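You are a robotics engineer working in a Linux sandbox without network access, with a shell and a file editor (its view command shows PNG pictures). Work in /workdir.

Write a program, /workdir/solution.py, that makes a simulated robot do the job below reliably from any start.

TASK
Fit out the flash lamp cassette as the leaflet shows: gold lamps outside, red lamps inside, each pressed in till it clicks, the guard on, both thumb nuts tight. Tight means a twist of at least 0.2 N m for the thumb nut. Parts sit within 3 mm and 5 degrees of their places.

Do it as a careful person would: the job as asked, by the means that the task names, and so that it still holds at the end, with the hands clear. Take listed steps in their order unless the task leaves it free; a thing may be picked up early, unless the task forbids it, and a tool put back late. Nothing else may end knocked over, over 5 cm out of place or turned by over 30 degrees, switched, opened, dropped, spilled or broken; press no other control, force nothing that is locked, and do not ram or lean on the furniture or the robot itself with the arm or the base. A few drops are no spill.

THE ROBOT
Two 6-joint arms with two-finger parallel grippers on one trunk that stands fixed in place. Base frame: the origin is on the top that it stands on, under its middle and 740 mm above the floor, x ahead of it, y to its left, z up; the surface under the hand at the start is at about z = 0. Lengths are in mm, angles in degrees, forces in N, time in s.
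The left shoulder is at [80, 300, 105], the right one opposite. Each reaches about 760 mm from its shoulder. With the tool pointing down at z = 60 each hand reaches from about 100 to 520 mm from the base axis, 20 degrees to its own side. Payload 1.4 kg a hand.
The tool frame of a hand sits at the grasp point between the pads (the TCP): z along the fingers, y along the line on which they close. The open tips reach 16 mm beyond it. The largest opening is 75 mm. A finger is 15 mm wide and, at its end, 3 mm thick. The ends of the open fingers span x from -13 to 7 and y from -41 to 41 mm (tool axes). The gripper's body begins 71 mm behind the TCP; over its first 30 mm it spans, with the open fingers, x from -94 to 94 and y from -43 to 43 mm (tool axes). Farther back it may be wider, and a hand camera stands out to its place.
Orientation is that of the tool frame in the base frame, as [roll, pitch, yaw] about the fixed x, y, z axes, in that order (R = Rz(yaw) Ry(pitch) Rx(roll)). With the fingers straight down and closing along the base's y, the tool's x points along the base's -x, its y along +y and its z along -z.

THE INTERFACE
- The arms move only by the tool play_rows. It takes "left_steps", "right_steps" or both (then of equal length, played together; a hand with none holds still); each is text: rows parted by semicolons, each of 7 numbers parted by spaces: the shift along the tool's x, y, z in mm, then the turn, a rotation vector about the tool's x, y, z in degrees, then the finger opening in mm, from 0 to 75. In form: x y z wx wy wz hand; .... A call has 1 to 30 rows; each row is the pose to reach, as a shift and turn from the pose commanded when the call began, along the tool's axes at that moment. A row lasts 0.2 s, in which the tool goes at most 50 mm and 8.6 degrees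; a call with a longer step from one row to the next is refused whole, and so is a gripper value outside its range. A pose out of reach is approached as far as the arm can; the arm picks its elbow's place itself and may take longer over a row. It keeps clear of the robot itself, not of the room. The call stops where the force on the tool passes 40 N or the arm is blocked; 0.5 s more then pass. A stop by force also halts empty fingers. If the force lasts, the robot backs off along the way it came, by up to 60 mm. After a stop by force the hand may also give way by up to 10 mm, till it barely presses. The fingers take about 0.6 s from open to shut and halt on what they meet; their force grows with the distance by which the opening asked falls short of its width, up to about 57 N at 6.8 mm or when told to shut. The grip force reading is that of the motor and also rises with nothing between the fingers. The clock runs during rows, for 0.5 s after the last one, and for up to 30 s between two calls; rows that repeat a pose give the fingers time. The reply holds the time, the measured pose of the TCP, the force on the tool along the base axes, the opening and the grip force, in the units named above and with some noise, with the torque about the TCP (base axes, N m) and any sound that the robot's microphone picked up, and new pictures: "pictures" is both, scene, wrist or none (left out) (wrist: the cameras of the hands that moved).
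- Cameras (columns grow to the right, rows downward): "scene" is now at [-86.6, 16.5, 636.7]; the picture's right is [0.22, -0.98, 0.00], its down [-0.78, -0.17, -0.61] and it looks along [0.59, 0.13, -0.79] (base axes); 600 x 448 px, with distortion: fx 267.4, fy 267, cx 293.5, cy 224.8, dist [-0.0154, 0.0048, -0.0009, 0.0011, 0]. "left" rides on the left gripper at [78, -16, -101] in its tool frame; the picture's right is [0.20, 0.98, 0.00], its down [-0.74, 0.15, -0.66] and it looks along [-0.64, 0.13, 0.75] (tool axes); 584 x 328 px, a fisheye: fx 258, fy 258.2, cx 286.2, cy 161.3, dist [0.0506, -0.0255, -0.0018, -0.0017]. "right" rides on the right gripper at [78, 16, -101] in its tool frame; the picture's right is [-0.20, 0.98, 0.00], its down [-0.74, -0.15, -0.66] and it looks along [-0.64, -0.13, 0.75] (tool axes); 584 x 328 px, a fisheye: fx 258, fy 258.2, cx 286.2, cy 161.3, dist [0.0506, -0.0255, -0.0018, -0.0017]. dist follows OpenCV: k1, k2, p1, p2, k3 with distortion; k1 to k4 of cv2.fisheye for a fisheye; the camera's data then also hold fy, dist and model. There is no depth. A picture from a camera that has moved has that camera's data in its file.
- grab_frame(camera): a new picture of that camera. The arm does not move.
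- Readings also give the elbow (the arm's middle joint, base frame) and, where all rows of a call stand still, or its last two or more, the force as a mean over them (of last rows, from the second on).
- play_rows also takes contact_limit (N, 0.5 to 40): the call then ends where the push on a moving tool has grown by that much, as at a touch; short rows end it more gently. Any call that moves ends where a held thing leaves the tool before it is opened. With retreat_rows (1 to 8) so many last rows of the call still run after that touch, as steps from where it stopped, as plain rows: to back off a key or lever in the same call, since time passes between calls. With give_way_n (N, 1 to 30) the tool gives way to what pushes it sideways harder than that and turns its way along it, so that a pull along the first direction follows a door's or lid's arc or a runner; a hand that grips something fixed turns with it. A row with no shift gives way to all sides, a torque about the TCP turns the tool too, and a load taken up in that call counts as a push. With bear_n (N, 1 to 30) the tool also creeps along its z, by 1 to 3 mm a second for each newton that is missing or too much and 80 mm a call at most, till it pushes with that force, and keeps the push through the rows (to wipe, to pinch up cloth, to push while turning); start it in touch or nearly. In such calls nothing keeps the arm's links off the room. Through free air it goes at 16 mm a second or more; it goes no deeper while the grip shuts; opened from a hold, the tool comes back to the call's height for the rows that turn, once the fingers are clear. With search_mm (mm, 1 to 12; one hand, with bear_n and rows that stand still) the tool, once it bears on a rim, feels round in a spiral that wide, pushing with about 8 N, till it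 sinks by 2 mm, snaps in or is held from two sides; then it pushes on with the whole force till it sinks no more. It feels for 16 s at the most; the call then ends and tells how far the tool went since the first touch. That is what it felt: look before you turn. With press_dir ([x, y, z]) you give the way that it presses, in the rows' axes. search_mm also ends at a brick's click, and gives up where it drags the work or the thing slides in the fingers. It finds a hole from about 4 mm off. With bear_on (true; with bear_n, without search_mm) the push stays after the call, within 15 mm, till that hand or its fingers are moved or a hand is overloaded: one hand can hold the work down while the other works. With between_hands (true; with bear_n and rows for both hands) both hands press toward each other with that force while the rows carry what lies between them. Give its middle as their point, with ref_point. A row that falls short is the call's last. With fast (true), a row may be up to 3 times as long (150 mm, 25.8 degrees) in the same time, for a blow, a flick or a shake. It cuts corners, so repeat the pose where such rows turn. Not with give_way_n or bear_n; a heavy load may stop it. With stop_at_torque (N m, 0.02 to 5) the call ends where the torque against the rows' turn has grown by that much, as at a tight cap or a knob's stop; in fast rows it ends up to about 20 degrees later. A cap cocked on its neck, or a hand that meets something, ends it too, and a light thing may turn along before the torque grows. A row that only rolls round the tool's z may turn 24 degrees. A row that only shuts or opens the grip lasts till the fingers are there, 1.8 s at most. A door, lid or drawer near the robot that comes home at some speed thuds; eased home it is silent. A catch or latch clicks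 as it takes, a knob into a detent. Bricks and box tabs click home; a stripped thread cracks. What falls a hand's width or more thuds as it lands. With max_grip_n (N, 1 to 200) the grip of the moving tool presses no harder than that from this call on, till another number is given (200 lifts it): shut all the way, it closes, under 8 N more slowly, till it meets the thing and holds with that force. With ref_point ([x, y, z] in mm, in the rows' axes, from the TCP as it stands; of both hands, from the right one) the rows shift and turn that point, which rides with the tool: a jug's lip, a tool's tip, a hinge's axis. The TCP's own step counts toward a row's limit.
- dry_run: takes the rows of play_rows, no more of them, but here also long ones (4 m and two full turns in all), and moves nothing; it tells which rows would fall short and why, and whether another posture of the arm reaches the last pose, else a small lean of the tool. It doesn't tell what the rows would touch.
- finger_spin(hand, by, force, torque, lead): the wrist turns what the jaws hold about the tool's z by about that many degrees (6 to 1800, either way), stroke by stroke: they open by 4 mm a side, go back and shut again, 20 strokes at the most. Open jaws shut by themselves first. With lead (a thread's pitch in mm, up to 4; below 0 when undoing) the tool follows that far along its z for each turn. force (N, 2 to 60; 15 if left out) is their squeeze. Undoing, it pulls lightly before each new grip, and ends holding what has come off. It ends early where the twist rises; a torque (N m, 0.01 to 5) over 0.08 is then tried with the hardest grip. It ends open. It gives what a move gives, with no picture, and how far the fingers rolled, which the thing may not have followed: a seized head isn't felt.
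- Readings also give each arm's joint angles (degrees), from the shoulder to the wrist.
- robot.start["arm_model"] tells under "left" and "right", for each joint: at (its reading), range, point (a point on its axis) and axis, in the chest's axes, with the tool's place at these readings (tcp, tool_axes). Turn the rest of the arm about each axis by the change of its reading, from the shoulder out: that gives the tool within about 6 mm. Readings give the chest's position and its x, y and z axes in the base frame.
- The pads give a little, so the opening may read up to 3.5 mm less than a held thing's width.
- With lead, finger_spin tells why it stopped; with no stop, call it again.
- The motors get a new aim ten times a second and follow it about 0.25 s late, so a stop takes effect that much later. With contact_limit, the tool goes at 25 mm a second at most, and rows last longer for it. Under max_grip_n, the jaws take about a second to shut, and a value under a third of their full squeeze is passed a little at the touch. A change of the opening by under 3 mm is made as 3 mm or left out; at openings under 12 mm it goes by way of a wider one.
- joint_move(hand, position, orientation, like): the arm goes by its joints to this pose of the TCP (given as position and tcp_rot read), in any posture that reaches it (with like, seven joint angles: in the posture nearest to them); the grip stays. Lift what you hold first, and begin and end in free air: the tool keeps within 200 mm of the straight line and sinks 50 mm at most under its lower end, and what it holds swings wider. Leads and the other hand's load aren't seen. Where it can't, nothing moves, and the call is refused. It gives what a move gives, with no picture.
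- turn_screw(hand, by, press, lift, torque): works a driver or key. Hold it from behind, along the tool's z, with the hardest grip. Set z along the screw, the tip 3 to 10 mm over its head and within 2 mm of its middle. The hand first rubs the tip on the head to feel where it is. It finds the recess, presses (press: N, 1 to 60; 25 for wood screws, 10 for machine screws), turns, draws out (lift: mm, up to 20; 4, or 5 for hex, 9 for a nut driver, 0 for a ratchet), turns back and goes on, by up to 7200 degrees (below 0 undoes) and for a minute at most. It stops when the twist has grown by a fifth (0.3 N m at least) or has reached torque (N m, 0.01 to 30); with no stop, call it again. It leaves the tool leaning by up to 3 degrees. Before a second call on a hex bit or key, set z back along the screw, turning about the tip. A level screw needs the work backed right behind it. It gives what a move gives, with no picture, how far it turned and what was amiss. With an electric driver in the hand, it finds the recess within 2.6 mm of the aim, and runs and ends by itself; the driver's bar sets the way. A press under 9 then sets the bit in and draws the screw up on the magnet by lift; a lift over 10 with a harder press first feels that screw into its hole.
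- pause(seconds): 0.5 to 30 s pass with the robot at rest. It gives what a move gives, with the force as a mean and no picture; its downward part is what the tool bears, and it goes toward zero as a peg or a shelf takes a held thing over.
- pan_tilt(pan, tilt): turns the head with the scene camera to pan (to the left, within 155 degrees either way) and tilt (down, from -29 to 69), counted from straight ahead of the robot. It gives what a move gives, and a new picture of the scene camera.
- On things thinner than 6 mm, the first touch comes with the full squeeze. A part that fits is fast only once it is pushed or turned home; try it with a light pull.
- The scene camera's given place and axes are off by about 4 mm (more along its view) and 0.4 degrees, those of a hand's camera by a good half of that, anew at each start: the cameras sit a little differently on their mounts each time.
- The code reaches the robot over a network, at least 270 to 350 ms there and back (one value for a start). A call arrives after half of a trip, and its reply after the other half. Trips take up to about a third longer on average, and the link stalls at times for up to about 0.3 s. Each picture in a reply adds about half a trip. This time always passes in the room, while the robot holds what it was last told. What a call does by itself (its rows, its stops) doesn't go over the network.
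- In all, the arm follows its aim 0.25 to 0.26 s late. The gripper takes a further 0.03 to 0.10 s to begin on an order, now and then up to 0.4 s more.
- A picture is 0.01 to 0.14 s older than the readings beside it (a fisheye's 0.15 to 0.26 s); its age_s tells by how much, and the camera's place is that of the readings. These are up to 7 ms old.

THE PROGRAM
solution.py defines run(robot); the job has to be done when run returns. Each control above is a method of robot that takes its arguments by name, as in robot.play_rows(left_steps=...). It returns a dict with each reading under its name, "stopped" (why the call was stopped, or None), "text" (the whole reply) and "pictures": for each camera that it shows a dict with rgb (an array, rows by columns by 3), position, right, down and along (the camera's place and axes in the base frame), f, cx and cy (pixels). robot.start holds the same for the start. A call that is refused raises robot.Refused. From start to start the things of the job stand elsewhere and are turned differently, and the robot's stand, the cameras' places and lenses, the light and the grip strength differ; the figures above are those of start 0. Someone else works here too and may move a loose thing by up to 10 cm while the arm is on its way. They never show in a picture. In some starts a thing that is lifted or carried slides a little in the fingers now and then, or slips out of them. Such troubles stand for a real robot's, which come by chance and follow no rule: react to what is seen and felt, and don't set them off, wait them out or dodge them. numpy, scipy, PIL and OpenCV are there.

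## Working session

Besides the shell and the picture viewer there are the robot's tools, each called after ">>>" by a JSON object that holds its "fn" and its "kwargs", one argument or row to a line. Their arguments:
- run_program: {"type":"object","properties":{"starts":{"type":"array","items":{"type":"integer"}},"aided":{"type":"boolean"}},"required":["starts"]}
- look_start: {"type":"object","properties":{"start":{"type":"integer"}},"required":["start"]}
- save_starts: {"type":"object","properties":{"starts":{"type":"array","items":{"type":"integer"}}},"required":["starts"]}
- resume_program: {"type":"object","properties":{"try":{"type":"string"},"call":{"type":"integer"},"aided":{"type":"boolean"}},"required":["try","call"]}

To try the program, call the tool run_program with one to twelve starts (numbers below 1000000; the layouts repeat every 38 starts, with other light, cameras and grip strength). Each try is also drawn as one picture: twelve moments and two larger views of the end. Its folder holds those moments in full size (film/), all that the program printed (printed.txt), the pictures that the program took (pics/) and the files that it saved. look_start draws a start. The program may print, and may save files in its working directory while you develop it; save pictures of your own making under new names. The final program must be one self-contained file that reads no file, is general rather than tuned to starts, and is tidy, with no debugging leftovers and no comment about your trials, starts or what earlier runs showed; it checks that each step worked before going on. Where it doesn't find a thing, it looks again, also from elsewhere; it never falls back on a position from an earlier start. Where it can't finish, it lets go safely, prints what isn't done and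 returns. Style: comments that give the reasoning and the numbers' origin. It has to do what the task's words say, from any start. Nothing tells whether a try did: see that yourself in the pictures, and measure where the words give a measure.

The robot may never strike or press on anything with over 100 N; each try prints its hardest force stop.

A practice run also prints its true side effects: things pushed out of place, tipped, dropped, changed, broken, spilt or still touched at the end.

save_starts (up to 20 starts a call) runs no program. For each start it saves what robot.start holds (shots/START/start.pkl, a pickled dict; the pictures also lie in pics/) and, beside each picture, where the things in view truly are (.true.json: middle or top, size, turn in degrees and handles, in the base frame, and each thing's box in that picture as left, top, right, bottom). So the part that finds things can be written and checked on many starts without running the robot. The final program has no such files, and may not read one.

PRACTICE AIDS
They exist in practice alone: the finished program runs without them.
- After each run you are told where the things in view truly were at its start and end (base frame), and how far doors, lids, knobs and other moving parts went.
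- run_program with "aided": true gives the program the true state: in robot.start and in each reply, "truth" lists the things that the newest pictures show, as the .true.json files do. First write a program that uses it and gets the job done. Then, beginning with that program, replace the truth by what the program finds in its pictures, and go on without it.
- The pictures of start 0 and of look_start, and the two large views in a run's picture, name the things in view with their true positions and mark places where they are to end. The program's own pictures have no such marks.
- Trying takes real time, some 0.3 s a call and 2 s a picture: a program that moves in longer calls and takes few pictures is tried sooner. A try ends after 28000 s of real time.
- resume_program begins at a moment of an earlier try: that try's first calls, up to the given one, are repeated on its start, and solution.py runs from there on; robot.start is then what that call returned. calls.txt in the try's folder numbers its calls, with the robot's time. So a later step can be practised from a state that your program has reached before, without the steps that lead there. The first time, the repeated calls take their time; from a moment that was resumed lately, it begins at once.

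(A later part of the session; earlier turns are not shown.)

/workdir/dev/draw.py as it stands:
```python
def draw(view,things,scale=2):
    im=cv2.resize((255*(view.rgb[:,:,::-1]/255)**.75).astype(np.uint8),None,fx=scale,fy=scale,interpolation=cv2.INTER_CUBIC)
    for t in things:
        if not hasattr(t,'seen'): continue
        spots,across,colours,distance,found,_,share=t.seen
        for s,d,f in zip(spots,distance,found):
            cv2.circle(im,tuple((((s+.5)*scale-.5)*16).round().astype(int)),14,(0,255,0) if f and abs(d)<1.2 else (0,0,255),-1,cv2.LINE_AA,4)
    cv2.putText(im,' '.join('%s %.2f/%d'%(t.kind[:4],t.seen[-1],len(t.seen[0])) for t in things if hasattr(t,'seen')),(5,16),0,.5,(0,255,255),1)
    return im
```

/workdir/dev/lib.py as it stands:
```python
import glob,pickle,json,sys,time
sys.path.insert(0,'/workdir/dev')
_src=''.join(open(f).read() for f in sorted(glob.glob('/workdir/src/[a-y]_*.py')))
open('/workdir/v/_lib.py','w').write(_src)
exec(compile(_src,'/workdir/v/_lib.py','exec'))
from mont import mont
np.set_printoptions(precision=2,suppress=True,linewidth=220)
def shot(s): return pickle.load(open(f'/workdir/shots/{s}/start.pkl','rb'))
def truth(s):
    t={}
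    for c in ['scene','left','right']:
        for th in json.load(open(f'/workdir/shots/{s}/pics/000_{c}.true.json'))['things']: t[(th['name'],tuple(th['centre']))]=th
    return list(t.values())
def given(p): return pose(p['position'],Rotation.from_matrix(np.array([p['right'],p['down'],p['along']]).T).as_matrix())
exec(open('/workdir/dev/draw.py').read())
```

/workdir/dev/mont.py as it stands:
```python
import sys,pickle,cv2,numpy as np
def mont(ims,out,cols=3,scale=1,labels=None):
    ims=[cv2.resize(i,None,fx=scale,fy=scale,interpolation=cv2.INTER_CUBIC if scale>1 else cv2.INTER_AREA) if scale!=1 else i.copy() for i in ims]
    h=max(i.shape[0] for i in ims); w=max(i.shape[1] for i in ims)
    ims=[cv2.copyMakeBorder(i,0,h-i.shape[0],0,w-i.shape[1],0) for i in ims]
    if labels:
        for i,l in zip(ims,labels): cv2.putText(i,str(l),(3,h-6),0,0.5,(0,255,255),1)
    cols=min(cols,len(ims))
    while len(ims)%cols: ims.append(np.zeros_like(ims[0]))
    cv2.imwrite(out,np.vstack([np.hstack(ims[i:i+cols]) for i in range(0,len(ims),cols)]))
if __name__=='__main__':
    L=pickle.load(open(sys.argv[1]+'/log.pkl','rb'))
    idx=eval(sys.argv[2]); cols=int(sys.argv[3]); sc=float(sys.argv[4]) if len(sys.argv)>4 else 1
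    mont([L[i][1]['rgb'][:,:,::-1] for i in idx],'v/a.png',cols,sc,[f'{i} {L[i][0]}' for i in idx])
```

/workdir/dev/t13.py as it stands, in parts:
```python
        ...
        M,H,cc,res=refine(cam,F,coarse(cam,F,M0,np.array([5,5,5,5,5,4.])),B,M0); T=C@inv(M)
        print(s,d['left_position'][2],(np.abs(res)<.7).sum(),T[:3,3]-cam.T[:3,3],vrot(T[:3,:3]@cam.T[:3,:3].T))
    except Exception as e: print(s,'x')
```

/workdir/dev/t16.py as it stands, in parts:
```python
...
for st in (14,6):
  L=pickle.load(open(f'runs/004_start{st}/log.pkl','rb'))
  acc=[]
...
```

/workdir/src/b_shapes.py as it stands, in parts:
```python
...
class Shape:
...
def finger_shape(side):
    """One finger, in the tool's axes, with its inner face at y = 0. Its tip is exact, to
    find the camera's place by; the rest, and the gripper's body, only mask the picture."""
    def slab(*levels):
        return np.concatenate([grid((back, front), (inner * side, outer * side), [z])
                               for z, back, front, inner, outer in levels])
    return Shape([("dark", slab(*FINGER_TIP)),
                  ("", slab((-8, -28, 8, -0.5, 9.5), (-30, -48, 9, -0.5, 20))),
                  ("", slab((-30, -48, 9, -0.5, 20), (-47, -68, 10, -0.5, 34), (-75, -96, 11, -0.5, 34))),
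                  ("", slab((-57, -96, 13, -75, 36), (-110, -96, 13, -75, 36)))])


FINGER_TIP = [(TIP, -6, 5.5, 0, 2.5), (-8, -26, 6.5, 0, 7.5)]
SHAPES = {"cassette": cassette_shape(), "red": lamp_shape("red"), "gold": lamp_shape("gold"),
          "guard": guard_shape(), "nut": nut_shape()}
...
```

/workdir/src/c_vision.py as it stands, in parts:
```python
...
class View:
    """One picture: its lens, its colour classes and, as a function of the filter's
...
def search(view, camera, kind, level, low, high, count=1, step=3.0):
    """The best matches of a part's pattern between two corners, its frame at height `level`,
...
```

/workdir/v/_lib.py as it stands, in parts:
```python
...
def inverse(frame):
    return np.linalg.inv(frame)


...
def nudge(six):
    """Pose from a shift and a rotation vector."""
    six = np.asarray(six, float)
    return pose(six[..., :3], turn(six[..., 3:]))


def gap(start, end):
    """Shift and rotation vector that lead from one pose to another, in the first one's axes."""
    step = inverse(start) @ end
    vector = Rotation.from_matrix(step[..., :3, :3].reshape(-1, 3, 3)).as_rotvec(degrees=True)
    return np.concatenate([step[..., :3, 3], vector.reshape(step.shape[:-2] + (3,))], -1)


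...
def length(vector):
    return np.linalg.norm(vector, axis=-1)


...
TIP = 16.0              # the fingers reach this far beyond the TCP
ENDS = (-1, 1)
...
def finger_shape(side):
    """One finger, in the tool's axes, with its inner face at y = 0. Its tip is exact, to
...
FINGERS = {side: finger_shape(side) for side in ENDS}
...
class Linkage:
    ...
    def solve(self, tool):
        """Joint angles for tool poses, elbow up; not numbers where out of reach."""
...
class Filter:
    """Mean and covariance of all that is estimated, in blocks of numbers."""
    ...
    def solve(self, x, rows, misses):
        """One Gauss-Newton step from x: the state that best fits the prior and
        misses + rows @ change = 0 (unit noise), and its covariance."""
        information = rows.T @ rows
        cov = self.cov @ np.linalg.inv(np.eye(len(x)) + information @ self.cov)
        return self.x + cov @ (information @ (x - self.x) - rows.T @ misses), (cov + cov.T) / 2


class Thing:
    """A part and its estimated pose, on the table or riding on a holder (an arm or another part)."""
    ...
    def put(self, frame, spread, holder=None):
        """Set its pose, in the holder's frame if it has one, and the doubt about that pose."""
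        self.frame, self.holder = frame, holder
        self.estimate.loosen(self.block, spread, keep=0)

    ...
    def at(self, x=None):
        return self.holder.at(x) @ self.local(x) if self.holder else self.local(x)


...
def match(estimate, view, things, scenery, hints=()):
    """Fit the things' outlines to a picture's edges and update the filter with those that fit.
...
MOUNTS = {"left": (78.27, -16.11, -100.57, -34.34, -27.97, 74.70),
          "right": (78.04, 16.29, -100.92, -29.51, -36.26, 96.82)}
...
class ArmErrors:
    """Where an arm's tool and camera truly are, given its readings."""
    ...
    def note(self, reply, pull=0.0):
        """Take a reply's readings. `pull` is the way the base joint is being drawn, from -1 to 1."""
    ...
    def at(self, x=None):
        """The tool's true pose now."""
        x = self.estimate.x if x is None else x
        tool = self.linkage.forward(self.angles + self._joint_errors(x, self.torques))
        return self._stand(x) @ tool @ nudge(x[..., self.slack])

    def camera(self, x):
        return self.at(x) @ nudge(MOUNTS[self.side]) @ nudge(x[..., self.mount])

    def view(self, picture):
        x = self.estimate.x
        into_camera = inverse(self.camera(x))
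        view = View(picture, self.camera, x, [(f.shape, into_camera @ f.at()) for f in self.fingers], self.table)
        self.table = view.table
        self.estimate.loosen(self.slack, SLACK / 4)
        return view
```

View /workdir/v/a.png

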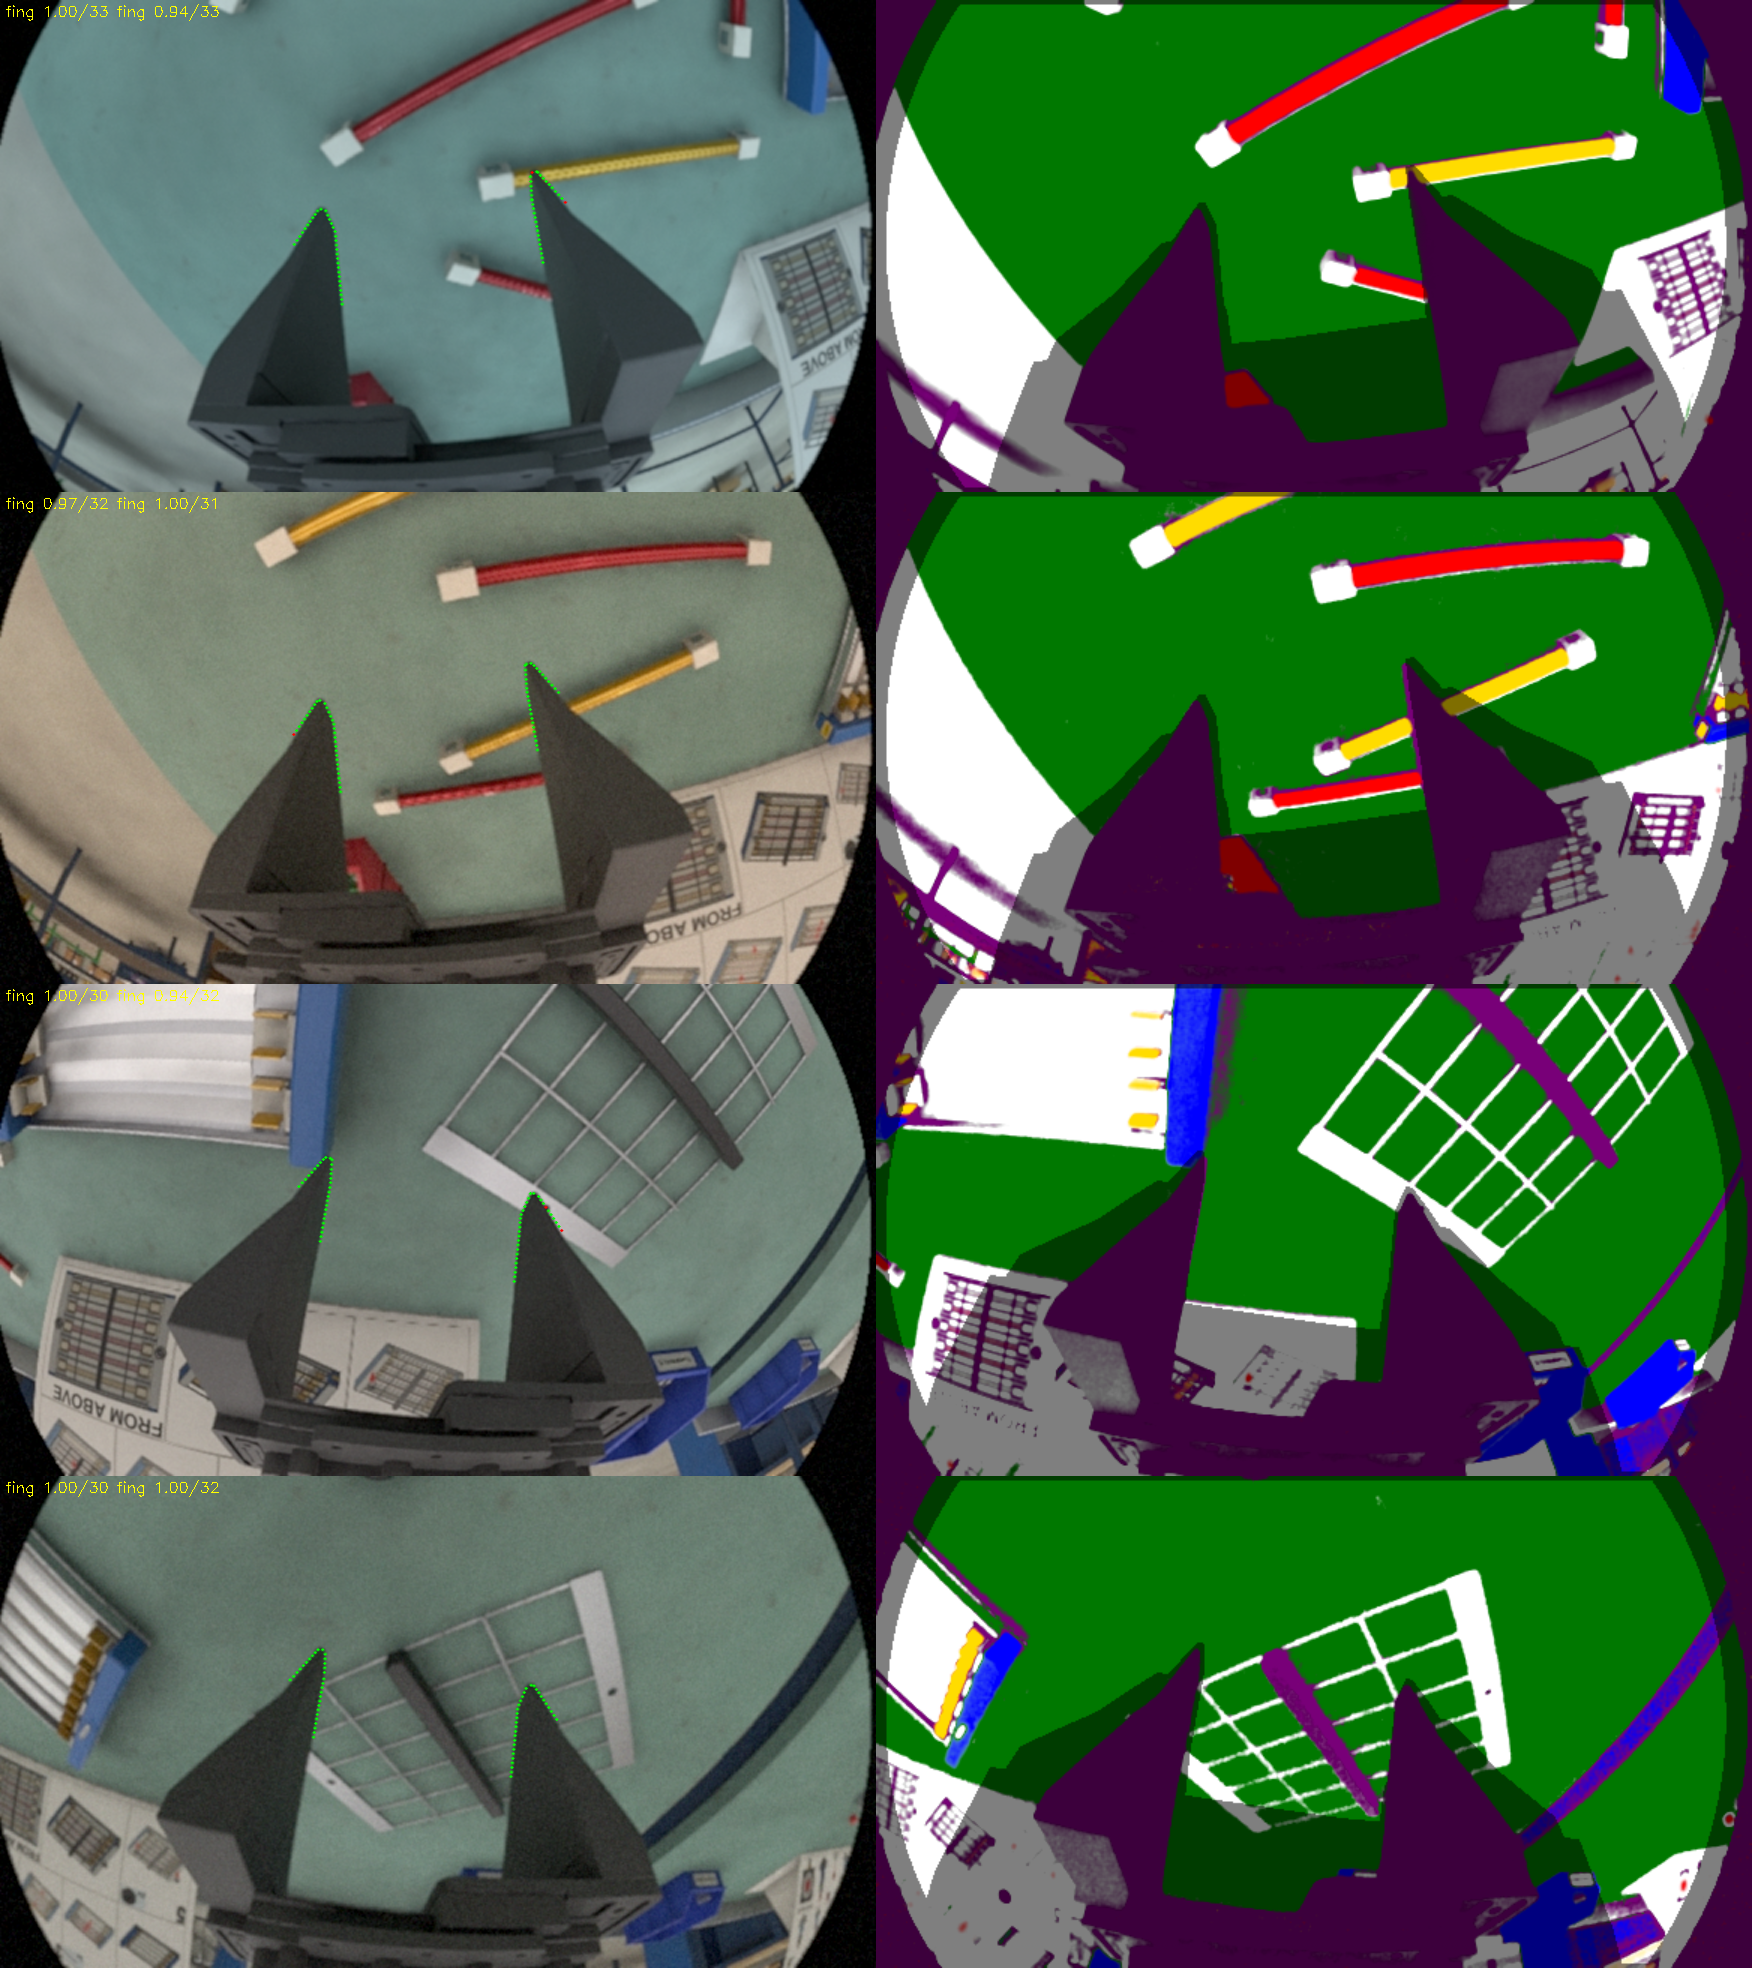

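```bash
cd /workdir && cat > dev/t19.py <<'E'
exec(open('/workdir/dev/lib.py').read())
from scipy.optimize import least_squares
D=[(shot(s),side) for s in range(38) for side in ('left','right')]
L=pickle.load(open('runs/007_start2/log.pkl','rb'))
def setp(p):
    global FINGER_TIP
    FINGER_TIP=[(TIP,p[0],p[1],p[6],p[2]),(-8,p[3],p[4],p[7],p[5])]
    for e in ENDS: FINGERS[e]=finger_shape(e)
p=np.array([-6,5.5,2.5,-26,6.5,7.5,0,0.])
views={}
def evaluate(p,show=False):
    setp(p); M=[];R=[]
    for i,(d,side) in enumerate(D):
        F=Filter(); a=ArmErrors(d,side,F); a.note(d)
        if i not in views: views[i]=a.view(d['pictures'][side])
        v=views[i]; v.camera=a.camera
        if len(match(F,v,a.fingers,[]))<2: M.append(np.zeros(3)); R.append(.3); continue
        m=(nudge(MOUNTS[side])@nudge(F.x[a.mount]))[:3,3]-MOUNTS[side][:3]; M.append(m*[1,1 if side=='left' else -1,1])
        R.append(np.sqrt(np.mean(np.concatenate([np.minimum(f.seen[3][f.seen[4]]**2,1) for f in a.fingers]))))
    M=np.array(M); 
    if show: print('mean',M.mean(0),'std',M.std(0),'L',M[::2].mean(0),'R',M[1::2].mean(0),'rms',np.mean(R))
    return M.mean(0),np.mean(R)
evaluate(p,True)
def cost(p):
    m,r=evaluate(p); return (r/.02)**2+((m/.3)**2).sum()*.5
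c=cost(p)
for st in (1,.5,.25):
    for j in range(8):
        for sg in (1,-1):
            moved=False
            while True:
                q=p.copy(); q[j]+=sg*st; cq=cost(q)
                if cq<c: p,c,moved=q,cq,True
                else: break
            if moved: break
    print(p,c); evaluate(p,True)
E
timeout 560 python3 dev/t19.py
```

```text
mean [-0.12  0.03  1.36] std [2.01 1.3  2.49] L [-0.13  0.32  1.09] R [-0.11 -0.26  1.64] rms 0.3931506485088184
[ -5.    6.5   2.5 -25.    5.5   7.5   0.    0. ] 175.79856917417493
mean [0.06 0.05 0.98] std [2.  1.3 2.5] L [0.07 0.32 0.73] R [ 0.05 -0.22  1.22] rms 0.26110856554581546
[ -4.5   6.    3.  -25.5   5.5   7.5   0.    0. ] 129.01987300055768
mean [ 0.06 -0.08  0.81] std [2.   1.31 2.49] L [0.08 0.19 0.57] R [ 0.05 -0.36  1.05] rms 0.22387199423742
[ -4.5    6.     2.75 -25.75   5.5    7.5    0.     0.  ] 118.39347966972245
mean [-0.05 -0.06  0.85] std [2.   1.31 2.49] L [-0.04  0.22  0.59] R [-0.06 -0.33  1.1 ] rms 0.2139034399144028
```

```bash
cd /workdir && python3 - <<'E'
p='/workdir/src/b_shapes.py'; s=open(p).read()
s=s.replace("FINGER_TIP = [(TIP, -6, 5.5, 0, 2.5), (-8, -26, 6.5, 0, 7.5)]\n","")
s=s.replace('''slab(*FINGER_TIP)),''','''slab((15.5, -4.5, 6, 0, 2.75), (-8.5, -25.75, 5.5, 0, 7.5))),''')
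s=s.replace('''("", slab((-8, -28, 8, -0.5, 9.5), (-30, -48, 9, -0.5, 20))),''','''("", slab((-8.5, -26, 6, 0, 8), (-30, -46, 6, 0, 17))),''')
s=s.replace('''("", slab((-30, -48, 9, -0.5, 20), (-47, -68, 10, -0.5, 34), (-75, -96, 11, -0.5, 34))),''','''("", slab((-30, -46, 6, 0, 17), (-50, -62, 7, 0, 29), (-75, -94, 7, 0, 30))),''')
s=s.replace('''("", slab((-57, -96, 13, -75, 36), (-110, -96, 13, -75, 36)))])''','''("", slab((-69, -94, 8, -60, 30), (-110, -94, 8, -60, 30)))])''')
open(p,'w').write(s)
E
cat > dev/t20.py <<'E'
exec(open('/workdir/dev/lib.py').read())
# scene search on all 38 layouts
names={'cassette':'lamp cassette','guard':'lamp guard','red':'quartz lamp','gold':'quartz lamp','nut':'thumb nut'}
for s in range(38):
    d=shot(s); p=d['pictures']['scene']; C=given(p); v=View(p,lambda x:C,None); T=truth(s); o=[]; t0=time.time()
    for kind,level,n in (('cassette',0,2),('guard',0,2),('red',9,4),('gold',9,3),('nut',0,3)):
        o.append('|'+kind[:3])
        for sc,f in search(v,C,kind,level,(20,-650),(720,700),n):
            e=min((length(f[:2,3]-t['centre'][:2]) for t in T if t['name']==names[kind]),default=999)
            o.append('%.2f(%s)'%(sc,'%.0f'%e if e<40 else 'x'))
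    print(s,' '.join(o),'%.1fs'%(time.time()-t0))
E
python3 dev/t20.py
```

```text
0 |cas 0.63(8) 0.43(29) |gua 0.75(7) 0.59(27) |red 0.96(4) 0.83(5) 0.83(8) 0.30(x) |gol 1.00(4) 0.84(7) 0.30(x) |nut 0.82(x) 0.77(x) 0.73(x) 1.7s
1 |cas 0.83(1) 0.51(21) |gua 0.34(x) 0.33(x) |red 0.94(3) 0.83(6) 0.75(4) 0.30(x) |gol 0.90(8) 0.80(7) 0.30(x) |nut 0.99(2) 0.96(4) 0.68(x) 1.6s
2 |cas 0.81(10) 0.48(20) |gua 0.34(x) 0.29(x) |red 1.00(9) 0.90(12) 0.59(17) 0.30(12) |gol 1.00(12) 0.89(15) 0.30(x) |nut 1.00(4) 1.00(4) 0.68(x) 1.7s
3 |cas 0.65(16) 0.43(36) |gua 0.86(14) 0.71(34) |red 1.00(9) 0.94(15) 0.34(21) 0.30(13) |gol 1.00(11) 0.81(20) 0.30(9) |nut 1.00(9) 1.00(12) 0.72(x) 1.6s
4 |cas 0.79(3) 0.53(22) |gua 0.35(x) 0.33(x) |red 0.94(1) 0.81(7) 0.71(9) 0.30(x) |gol 0.99(3) 0.86(3) 0.27(x) |nut 1.00(3) 0.67(x) 0.62(x) 1.6s
5 |cas 0.83(7) 0.50(26) |gua 0.42(7) 0.35(x) |red 1.00(4) 0.98(3) 0.60(3) 0.30(x) |gol 0.98(9) 0.96(4) 0.30(4) |nut 1.00(5) 1.00(6) 0.81(x) 1.6s
6 |cas 0.80(8) 0.50(25) |gua 0.73(3) 0.59(25) |red 0.92(3) 0.32(5) 0.30(4) 0.28(x) |gol 1.00(4) 0.81(4) 0.33(x) |nut 1.00(7) 0.98(6) 0.78(x) 1.7s
7 |cas 0.75(5) 0.57(21) |gua 0.35(x) 0.31(x) |red 1.00(1) 0.95(4) 0.83(5) 0.30(x) |gol 0.98(5) 0.89(6) 0.30(x) |nut 1.00(5) 1.00(5) 0.72(x) 1.6s
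8 |cas 0.66(14) 0.46(35) |gua 0.34(x) 0.33(x) |red 0.99(9) 0.85(8) 0.76(13) 0.23(x) |gol 0.88(7) 0.85(10) 0.29(9) |nut 1.00(13) 0.71(x) 0.64(x) 1.6s
9 |cas 0.79(13) 0.52(32) |gua 0.51(8) 0.39(32) |red 1.00(5) 0.97(4) 0.47(7) 0.30(3) |gol 1.00(3) 0.89(7) 0.30(5) |nut 0.99(8) 0.95(10) 0.78(x) 1.6s
10 |cas 0.87(9) 0.52(30) |gua 0.75(9) 0.62(39) |red 1.00(7) 0.88(4) 0.78(7) 0.40(x) |gol 0.85(1) 0.80(2) 0.30(7) |nut 0.74(x) 0.74(x) 0.73(x) 1.7s
11 |cas 0.89(7) 0.56(20) |gua 0.95(5) 0.78(32) |red 0.74(3) 0.67(4) 0.21(x) 0.18(25) |gol 0.49(6) 0.18(28) 0.17(x) |nut 0.98(8) 0.98(9) 0.76(x) 1.7s
12 |cas 0.78(9) 0.51(13) |gua 0.35(13) 0.34(x) |red 0.99(5) 0.90(4) 0.75(5) 0.30(x) |gol 1.00(5) 0.82(3) 0.33(35) |nut 1.00(4) 0.98(4) 0.73(x) 1.7s
13 |cas 0.81(10) 0.49(22) |gua 0.92(3) 0.79(30) |red 0.93(1) 0.82(0) 0.30(x) 0.30(2) |gol 1.00(2) 0.88(1) 0.30(x) |nut 1.00(5) 1.00(4) 0.76(x) 1.6s
14 |cas 0.79(7) 0.49(21) |gua 0.88(15) 0.71(35) |red 0.94(6) 0.71(2) 0.33(2) 0.23(x) |gol 0.79(7) 0.71(3) 0.25(20) |nut 1.00(7) 0.99(9) 0.81(x) 1.6s
15 |cas 0.68(3) 0.43(18) |gua 0.34(x) 0.34(x) |red 0.97(2) 0.69(5) 0.67(3) 0.28(x) |gol 0.94(7) 0.82(6) 0.33(22) |nut 1.00(2) 0.99(1) 0.72(x) 1.5s
16 |cas 0.79(8) 0.48(32) |gua 0.35(x) 0.33(x) |red 1.00(4) 0.93(2) 0.80(2) 0.30(x) |gol 0.96(1) 0.89(8) 0.30(4) |nut 1.00(8) 0.73(8) 0.71(x) 1.5s
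17 |cas 0.86(5) 0.50(24) |gua 0.84(18) 0.71(21) |red 0.89(11) 0.61(18) 0.30(x) 0.20(x) |gol 0.88(17) 0.81(16) 0.30(x) |nut 0.99(9) 0.75(x) 0.70(x) 1.5s
18 |cas 0.75(14) 0.47(32) |gua 0.35(x) 0.35(6) |red 0.97(8) 0.84(3) 0.76(7) 0.32(x) |gol 0.97(5) 0.87(6) 0.31(35) |nut 0.89(6) 0.72(x) 0.67(x) 1.4s
19 |cas 0.69(11) 0.44(12) |gua 0.35(x) 0.34(9) |red 0.98(7) 0.95(6) 0.79(10) 0.28(x) |gol 0.94(5) 0.94(5) 0.28(7) |nut 0.99(6) 0.91(11) 0.73(x) 1.6s
20 |cas 0.72(4) 0.42(25) |gua 0.36(x) 0.34(x) |red 0.97(3) 0.90(6) 0.76(4) 0.29(x) |gol 0.91(7) 0.81(6) 0.29(x) |nut 1.00(4) 0.71(x) 0.65(x) 1.6s
21 |cas 0.86(3) 0.56(23) |gua 0.33(x) 0.31(x) |red 0.99(10) 0.99(8) 0.59(9) 0.28(x) |gol 0.98(8) 0.83(10) 0.29(10) |nut 1.00(5) 0.68(x) 0.62(x) 1.6s
22 |cas 0.82(7) 0.52(19) |gua 0.49(5) 0.45(22) |red 0.87(6) 0.81(5) 0.62(10) 0.28(6) |gol 0.98(6) 0.24(x) 0.20(x) |nut 1.00(3) 0.99(5) 0.76(x) 1.7s
23 |cas 0.82(5) 0.52(16) |gua 0.35(x) 0.33(x) |red 0.97(9) 0.97(9) 0.90(9) 0.30(x) |gol 0.87(9) 0.77(9) 0.29(32) |nut 1.00(4) 0.86(4) 0.72(x) 1.6s
24 |cas 0.78(16) 0.52(6) |gua 0.34(13) 0.34(x) |red 0.99(14) 0.94(19) 0.60(17) 0.30(x) |gol 0.98(16) 0.75(18) 0.32(11) |nut 1.00(12) 0.71(x) 0.64(x) 1.7s
25 |cas 0.76(13) 0.51(33) |gua 0.35(23) 0.34(x) |red 0.98(7) 0.79(12) 0.73(13) 0.30(6) |gol 1.00(6) 0.84(8) 0.28(7) |nut 0.99(19) 0.68(x) 0.62(x) 1.7s
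26 |cas 0.81(7) 0.52(20) |gua 0.87(1) 0.74(24) |red 1.00(4) 0.86(3) 0.82(1) 0.30(x) |gol 0.96(5) 0.85(1) 0.30(4) |nut 1.00(4) 0.79(x) 0.77(x) 1.6s
27 |cas 0.82(7) 0.49(25) |gua 0.67(9) 0.65(33) |red 0.83(6) 0.79(3) 0.72(3) 0.27(3) |gol 0.97(3) 0.81(2) 0.20(x) |nut 1.00(4) 1.00(4) 0.76(x) 1.6s
28 |cas 0.71(9) 0.43(21) |gua 0.35(x) 0.31(x) |red 0.96(12) 0.95(11) 0.72(15) 0.30(x) |gol 0.99(9) 0.82(13) 0.30(x) |nut 0.99(8) 0.74(x) 0.72(x) 1.6s
29 |cas 0.82(19) 0.55(29) |gua 0.59(11) 0.50(x) |red 1.00(5) 0.95(5) 0.69(9) 0.34(x) |gol 0.99(5) 0.95(6) 0.30(5) |nut 1.00(14) 0.78(x) 0.65(x) 1.6s
30 |cas 0.92(8) 0.56(25) |gua 0.79(5) 0.66(22) |red 0.95(2) 0.62(6) 0.56(4) 0.26(x) |gol 0.91(2) 0.83(3) 0.25(2) |nut 1.00(4) 0.96(3) 0.73(x) 1.6s
31 |cas 0.88(5) 0.56(27) |gua 0.31(3) 0.19(x) |red 1.00(6) 0.98(10) 0.95(12) 0.30(8) |gol 1.00(8) 1.00(8) 0.35(x) |nut 1.00(8) 1.00(6) 0.79(x) 1.5s
32 |cas 0.86(6) 0.50(25) |gua 0.33(x) 0.32(x) |red 0.89(8) 0.86(6) 0.55(13) 0.32(x) |gol 0.94(10) 0.79(7) 0.22(7) |nut 1.00(5) 1.00(1) 0.70(x) 1.5s
33 |cas 0.71(0) 0.44(21) |gua 0.57(1) 0.43(24) |red 1.00(5) 0.75(5) 0.62(6) 0.30(x) |gol 0.89(6) 0.84(4) 0.35(28) |nut 1.00(2) 0.99(2) 0.77(x) 1.5s
34 |cas 0.81(9) 0.48(23) |gua 0.85(4) 0.67(22) |red 0.99(4) 0.95(2) 0.27(x) 0.25(19) |gol 0.79(6) 0.68(5) 0.34(24) |nut 0.99(6) 0.99(7) 0.80(x) 1.4s
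35 |cas 0.85(5) 0.51(26) |gua 0.45(11) 0.39(11) |red 0.99(10) 0.93(13) 0.79(12) 0.28(x) |gol 0.95(11) 0.65(13) 0.29(10) |nut 1.00(4) 1.00(6) 0.68(x) 1.4s
36 |cas 0.82(8) 0.51(15) |gua 0.64(6) 0.49(35) |red 1.00(4) 0.99(2) 0.75(4) 0.36(x) |gol 0.99(5) 0.99(2) 0.30(4) |nut 1.00(7) 1.00(8) 0.69(x) 1.4s
37 |cas 0.84(3) 0.50(19) |gua 0.57(11) 0.51(15) |red 0.96(8) 0.94(12) 0.58(14) 0.24(x) |gol 0.92(12) 0.85(13) 0.30(38) |nut 0.66(x) 0.65(x) 0.61(x) 1.4s
```

```bash
cd /workdir && cat > dev/t21.py <<'E'
exec(open('/workdir/dev/lib.py').read())
ims=[]
ON=[8,8,0,0,0,2]
for st in (14,6,30,48):
    L=pickle.load(open(f'runs/004_start{st}/log.pkl','rb')); d=shot(st%38)
    F=Filter(); arms={s:ArmErrors(d,s,F) for s in ('left','right')}
    for a in arms.values(): a.note(d)
    cas=Thing(F,'cassette'); cas.put(L[0][2]['C']@nudge([5,-6,0,0,0,1.5]),ON)
    out={'left':[],'right':[]}; t0=time.time()
    for i,(name,p,r) in enumerate(L):
        side='left' if length(np.array(p['position'])-r['left_position'])<135 else 'right'; a=arms[side]
        dq=a.linkage.solve(r['cmd']); a.note(r); a.pull=np.clip((dq[0]-a.angles[0])/.05,-1,1); v=a.view(p)
        before=inverse(a.at())@cas.at()
        if len(out[side])==0: match(F,v,a.fingers,[])
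        hints=[]
        if len(out[side])<3:
            c=cas.at()[:2,3]; sc,f=search(v,v.camera(F.x),'cassette',0,c-70,c+70)[0]
            if abs(gap(cas.at(),f)[5])>90: f=f@nudge([0,0,0,0,0,180])
            hints=[(cas,f)]; print(st,side,'hint %.2f'%sc,gap(cas.at(),f))
        ok=match(F,v,[cas],[],hints)
        e=gap(inverse(before),inverse(cas.at())@a.at())
        out[side].append('%.2f:%.1f'%(cas.seen[-1],length(e[:3])))
        if not ok or (len(out[side])==1): ims.append(draw(v,[cas],1))
    for s in out: print(st,s,' '.join(out[s])); a=arms[s]; print('   off',F.x[a.offsets],'stand',F.x[a.stand],'mount',F.x[a.mount][:3])
    print(gap(L[0][2]['C'],cas.at()),(time.time()-t0)/len(L))
mont(ims[:15],'v/a.png',3)
E
python3 dev/t21.py
```

```text
14 left hint 0.42 [-35.23  -0.01   0.     0.     0.    -0.5 ]
14 left hint 0.42 [-32.25  -0.35   0.     0.     0.    -0.5 ]
14 left hint 0.36 [-15.04  -8.35   0.     0.     0.    -2.5 ]
14 right hint 0.54 [ 3.92 -1.27  0.   -0.   -0.   -1.95]
14 right hint 0.63 [-1.86  2.13 -0.   -0.   -0.    0.06]
14 right hint 0.73 [ 1.14  1.93 -0.   -0.   -0.    0.06]
14 left 0.35:0.0 0.37:0.0 0.35:0.0 0.70:19.2 0.70:2.4 0.72:0.2 0.73:1.4 0.73:0.1 0.74:0.2 0.73:0.2 0.69:0.6 0.55:0.3 0.75:0.5 0.74:1.4 0.68:0.5 0.63:0.5 0.78:0.3 0.77:0.4 0.71:0.7 0.75:1.2 0.75:0.2 0.75:0.8 0.66:0.7 0.72:0.5 0.68:0.6 0.80:1.1 0.71:0.6 0.77:0.5 0.78:0.7 0.76:0.3 0.71:0.3
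   off [ 0.37 -0.35  0.22 -3.17  0.46  1.35] stand [-6.5  -0.75  0.98  0.04 -1.02  0.  ] mount [ 0.68  0.43 -3.46]
14 right 0.81:7.9 0.79:0.2 0.79:0.9 0.80:0.1 0.78:1.2 0.76:0.1 0.78:0.5 0.79:0.1 0.78:0.5 0.77:0.1 0.81:0.3 0.77:0.4 0.78:1.6 0.80:0.1 0.80:0.4 0.80:0.6 0.78:0.7 0.74:0.6 0.72:1.1 0.73:0.4 0.79:0.4 0.78:0.8 0.79:1.0 0.76:0.7 0.76:0.2 0.79:0.3 0.77:0.3 0.77:0.2 0.77:0.4 0.76:0.3 0.77:0.3
   off [ 0.14  0.37  0.16 -1.31  1.54 -1.82] stand [-1.05  0.22  1.66 -0.36 -0.94 -0.  ] mount [ 0.58 -1.32  3.31]
[ 3.54  1.7   0.    0.   -0.   -0.72] 0.07891588057241132
6 left hint 0.50 [-6.7  27.64  0.    0.    0.   -4.5 ]
6 left hint 0.48 [-6.88 30.64  0.    0.    0.   -2.5 ]
6 left hint 0.56 [-6.7  27.64  0.    0.    0.   -2.5 ]
6 right hint 0.55 [-8.05  0.41 -0.   -0.   -0.    0.18]
6 right hint 0.56 [ 1.14 -1.92 -0.   -0.   -0.   -1.87]
6 right hint 0.77 [ 0.71  4.06 -0.   -0.   -0.    0.13]
6 left 0.40:0.0 0.41:0.0 0.84:15.0 0.84:0.2 0.76:2.2 0.77:0.1 0.77:0.6 0.77:0.1 0.86:1.7 0.86:0.2 0.76:1.2 0.83:0.6 0.75:0.6 0.83:0.6 0.70:0.6 0.81:0.6 0.69:0.3 0.80:1.5 0.76:0.5 0.78:0.7 0.85:0.8 0.83:0.8 0.87:0.5 0.76:0.4 0.82:0.9 0.79:0.7 0.81:0.4 0.80:0.3 0.79:0.4 0.77:1.3 0.84:0.5
   off [-0.64  0.09  0.18  3.69  0.34 -0.43] stand [ 4.3   1.7  -3.61  0.43 -1.15  0.  ] mount [-0.32  1.46  3.4 ]
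6 right 0.74:9.2 0.74:0.1 0.77:2.5 0.77:0.1 0.79:1.7 0.78:0.1 0.79:0.2 0.76:0.0 0.69:0.4 0.72:0.1 0.72:1.2 0.76:1.0 0.70:0.3 0.75:0.2 0.72:0.9 0.74:0.2 0.73:0.8 0.73:0.4 0.75:0.4 0.73:0.7 0.62:0.7 0.73:0.5 0.74:0.6 0.71:0.2 0.76:0.2 0.65:0.4 0.76:0.6 0.70:0.5 0.67:0.7 0.77:0.8 0.72:0.3
   off [ 0.76 -0.43  0.05  0.88 -0.91  1.19] stand [ 0.8  -1.69 -0.01 -0.31 -0.53  0.  ] mount [-1.1  -1.94  0.34]
[10.08 -5.51  0.   -0.    0.    0.42] 0.07808254995653706
30 left hint 0.45 [ 3.03  4.45  0.    0.    0.   -2.5 ]
30 left hint 0.45 [-0.56  2.16  0.    0.    0.   -0.  ]
30 left hint 0.56 [-0.56  2.16  0.    0.   -0.    0.02]
30 right hint 0.61 [-6.27 18.7  -0.   -0.    0.   -1.94]
30 right hint 0.59 [-4.12 -0.18  0.   -0.    0.   -1.6 ]
30 right hint 0.50 [-1.78 -3.72  0.   -0.    0.    0.41]
30 left 0.79:4.6 0.77:0.3 0.75:1.6 0.76:0.1 0.75:1.8 0.78:0.1 0.73:1.3 0.74:0.1 0.82:0.3 0.80:0.1 0.78:0.7 0.79:0.8 0.77:0.4 0.81:0.3 0.79:0.7 0.77:0.6 0.80:0.7 0.75:0.2 0.78:0.6 0.77:0.3 0.76:0.2 0.73:0.9 0.78:0.5 0.75:0.6 0.78:0.3 0.74:0.5 0.77:0.6 0.74:0.4 0.78:0.8 0.80:0.3 0.74:1.0
   off [-0.11 -0.2   0.2  -0.31 -2.44  1.19] stand [ 1.03  1.78  0.06  0.71 -1.11  0.  ] mount [ 1.52  2.57 -3.3 ]
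30 right 0.84:16.0 0.86:0.1 0.79:5.6 0.78:0.1 0.77:0.9 0.78:0.1 0.82:0.5 0.83:0.2 0.71:0.7 0.73:0.1 0.81:0.9 0.86:1.2 0.78:0.5 0.85:0.3 0.77:0.5 0.87:0.5 0.74:0.5 0.78:0.3 0.81:0.4 0.79:0.8 0.67:0.8 0.78:0.2 0.83:0.2 0.81:0.3 0.78:0.5 0.77:0.3 0.80:0.4 0.77:0.2 0.85:0.2 0.81:0.6 0.81:0.6
   off [-0.29 -0.1   0.36  2.83  0.29 -0.65] stand [ 8.73 -1.82 -0.81 -0.1  -0.69 -0.  ] mount [-1.66 -1.35 -0.12]
[-4.56 -4.    0.    0.   -0.   -0.18] 0.07856240964704944
48 left hint 0.71 [ 7.11  1.57  0.    0.    0.   -1.5 ]
48 left hint 0.66 [-2.05 -0.89  0.    0.    0.    1.02]
48 left hint 0.62 [-1.89  2.1  -0.   -0.    0.   -0.99]
48 right hint 0.43 [-2.13 -3.93 -0.    0.    0.    2.15]
48 right hint 0.44 [-2.03 -0.93  0.   -0.   -0.   -0.02]
48 right hint 0.42 [16.36 10.45 -0.   -0.    0.    0.05]
48 left 0.79:4.6 0.77:0.1 0.80:2.8 0.80:0.2 0.77:0.3 0.78:0.0 0.77:1.0 0.76:0.2 0.74:0.4 0.75:0.1 0.74:0.4 0.72:0.4 0.78:0.3 0.75:0.5 0.77:0.3 0.72:0.4 0.82:0.6 0.78:0.5 0.75:0.6 0.82:1.2 0.83:0.5 0.74:1.3 0.75:0.0 0.79:0.4 0.73:0.7 0.84:0.5 0.79:0.4 0.82:0.5 0.82:0.6 0.82:0.3 0.78:0.2
   off [-1.44  0.43  0.1   2.47 -1.27 -1.06] stand [ 4.03  0.04 -0.98  0.39 -1.14 -0.  ] mount [ 1.66 -1.74 -0.75]
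48 right 0.79:14.5 0.77:1.9 0.81:3.8 0.78:0.1 0.77:1.2 0.77:0.2 0.81:1.0 0.83:0.1 0.76:1.2 0.77:0.1 0.77:1.0 0.76:0.3 0.78:0.8 0.77:0.3 0.77:0.7 0.81:0.9 0.78:0.4 0.69:0.3 0.78:0.3 0.76:0.2 0.79:0.4 0.78:0.3 0.78:0.4 0.79:0.5 0.78:0.6 0.79:0.2 0.79:0.3 0.74:0.1 0.84:0.2 0.72:1.1 0.76:0.2
   off [ 0.96  0.39 -0.6  -1.25 -0.3  -0.99] stand [-5.42 -2.42  0.1  -0.47 -0.78 -0.  ] mount [-0.35 -0.01  1.04]
[-4.49 -4.28  0.    0.    0.    0.44] 0.07729708763860887
```

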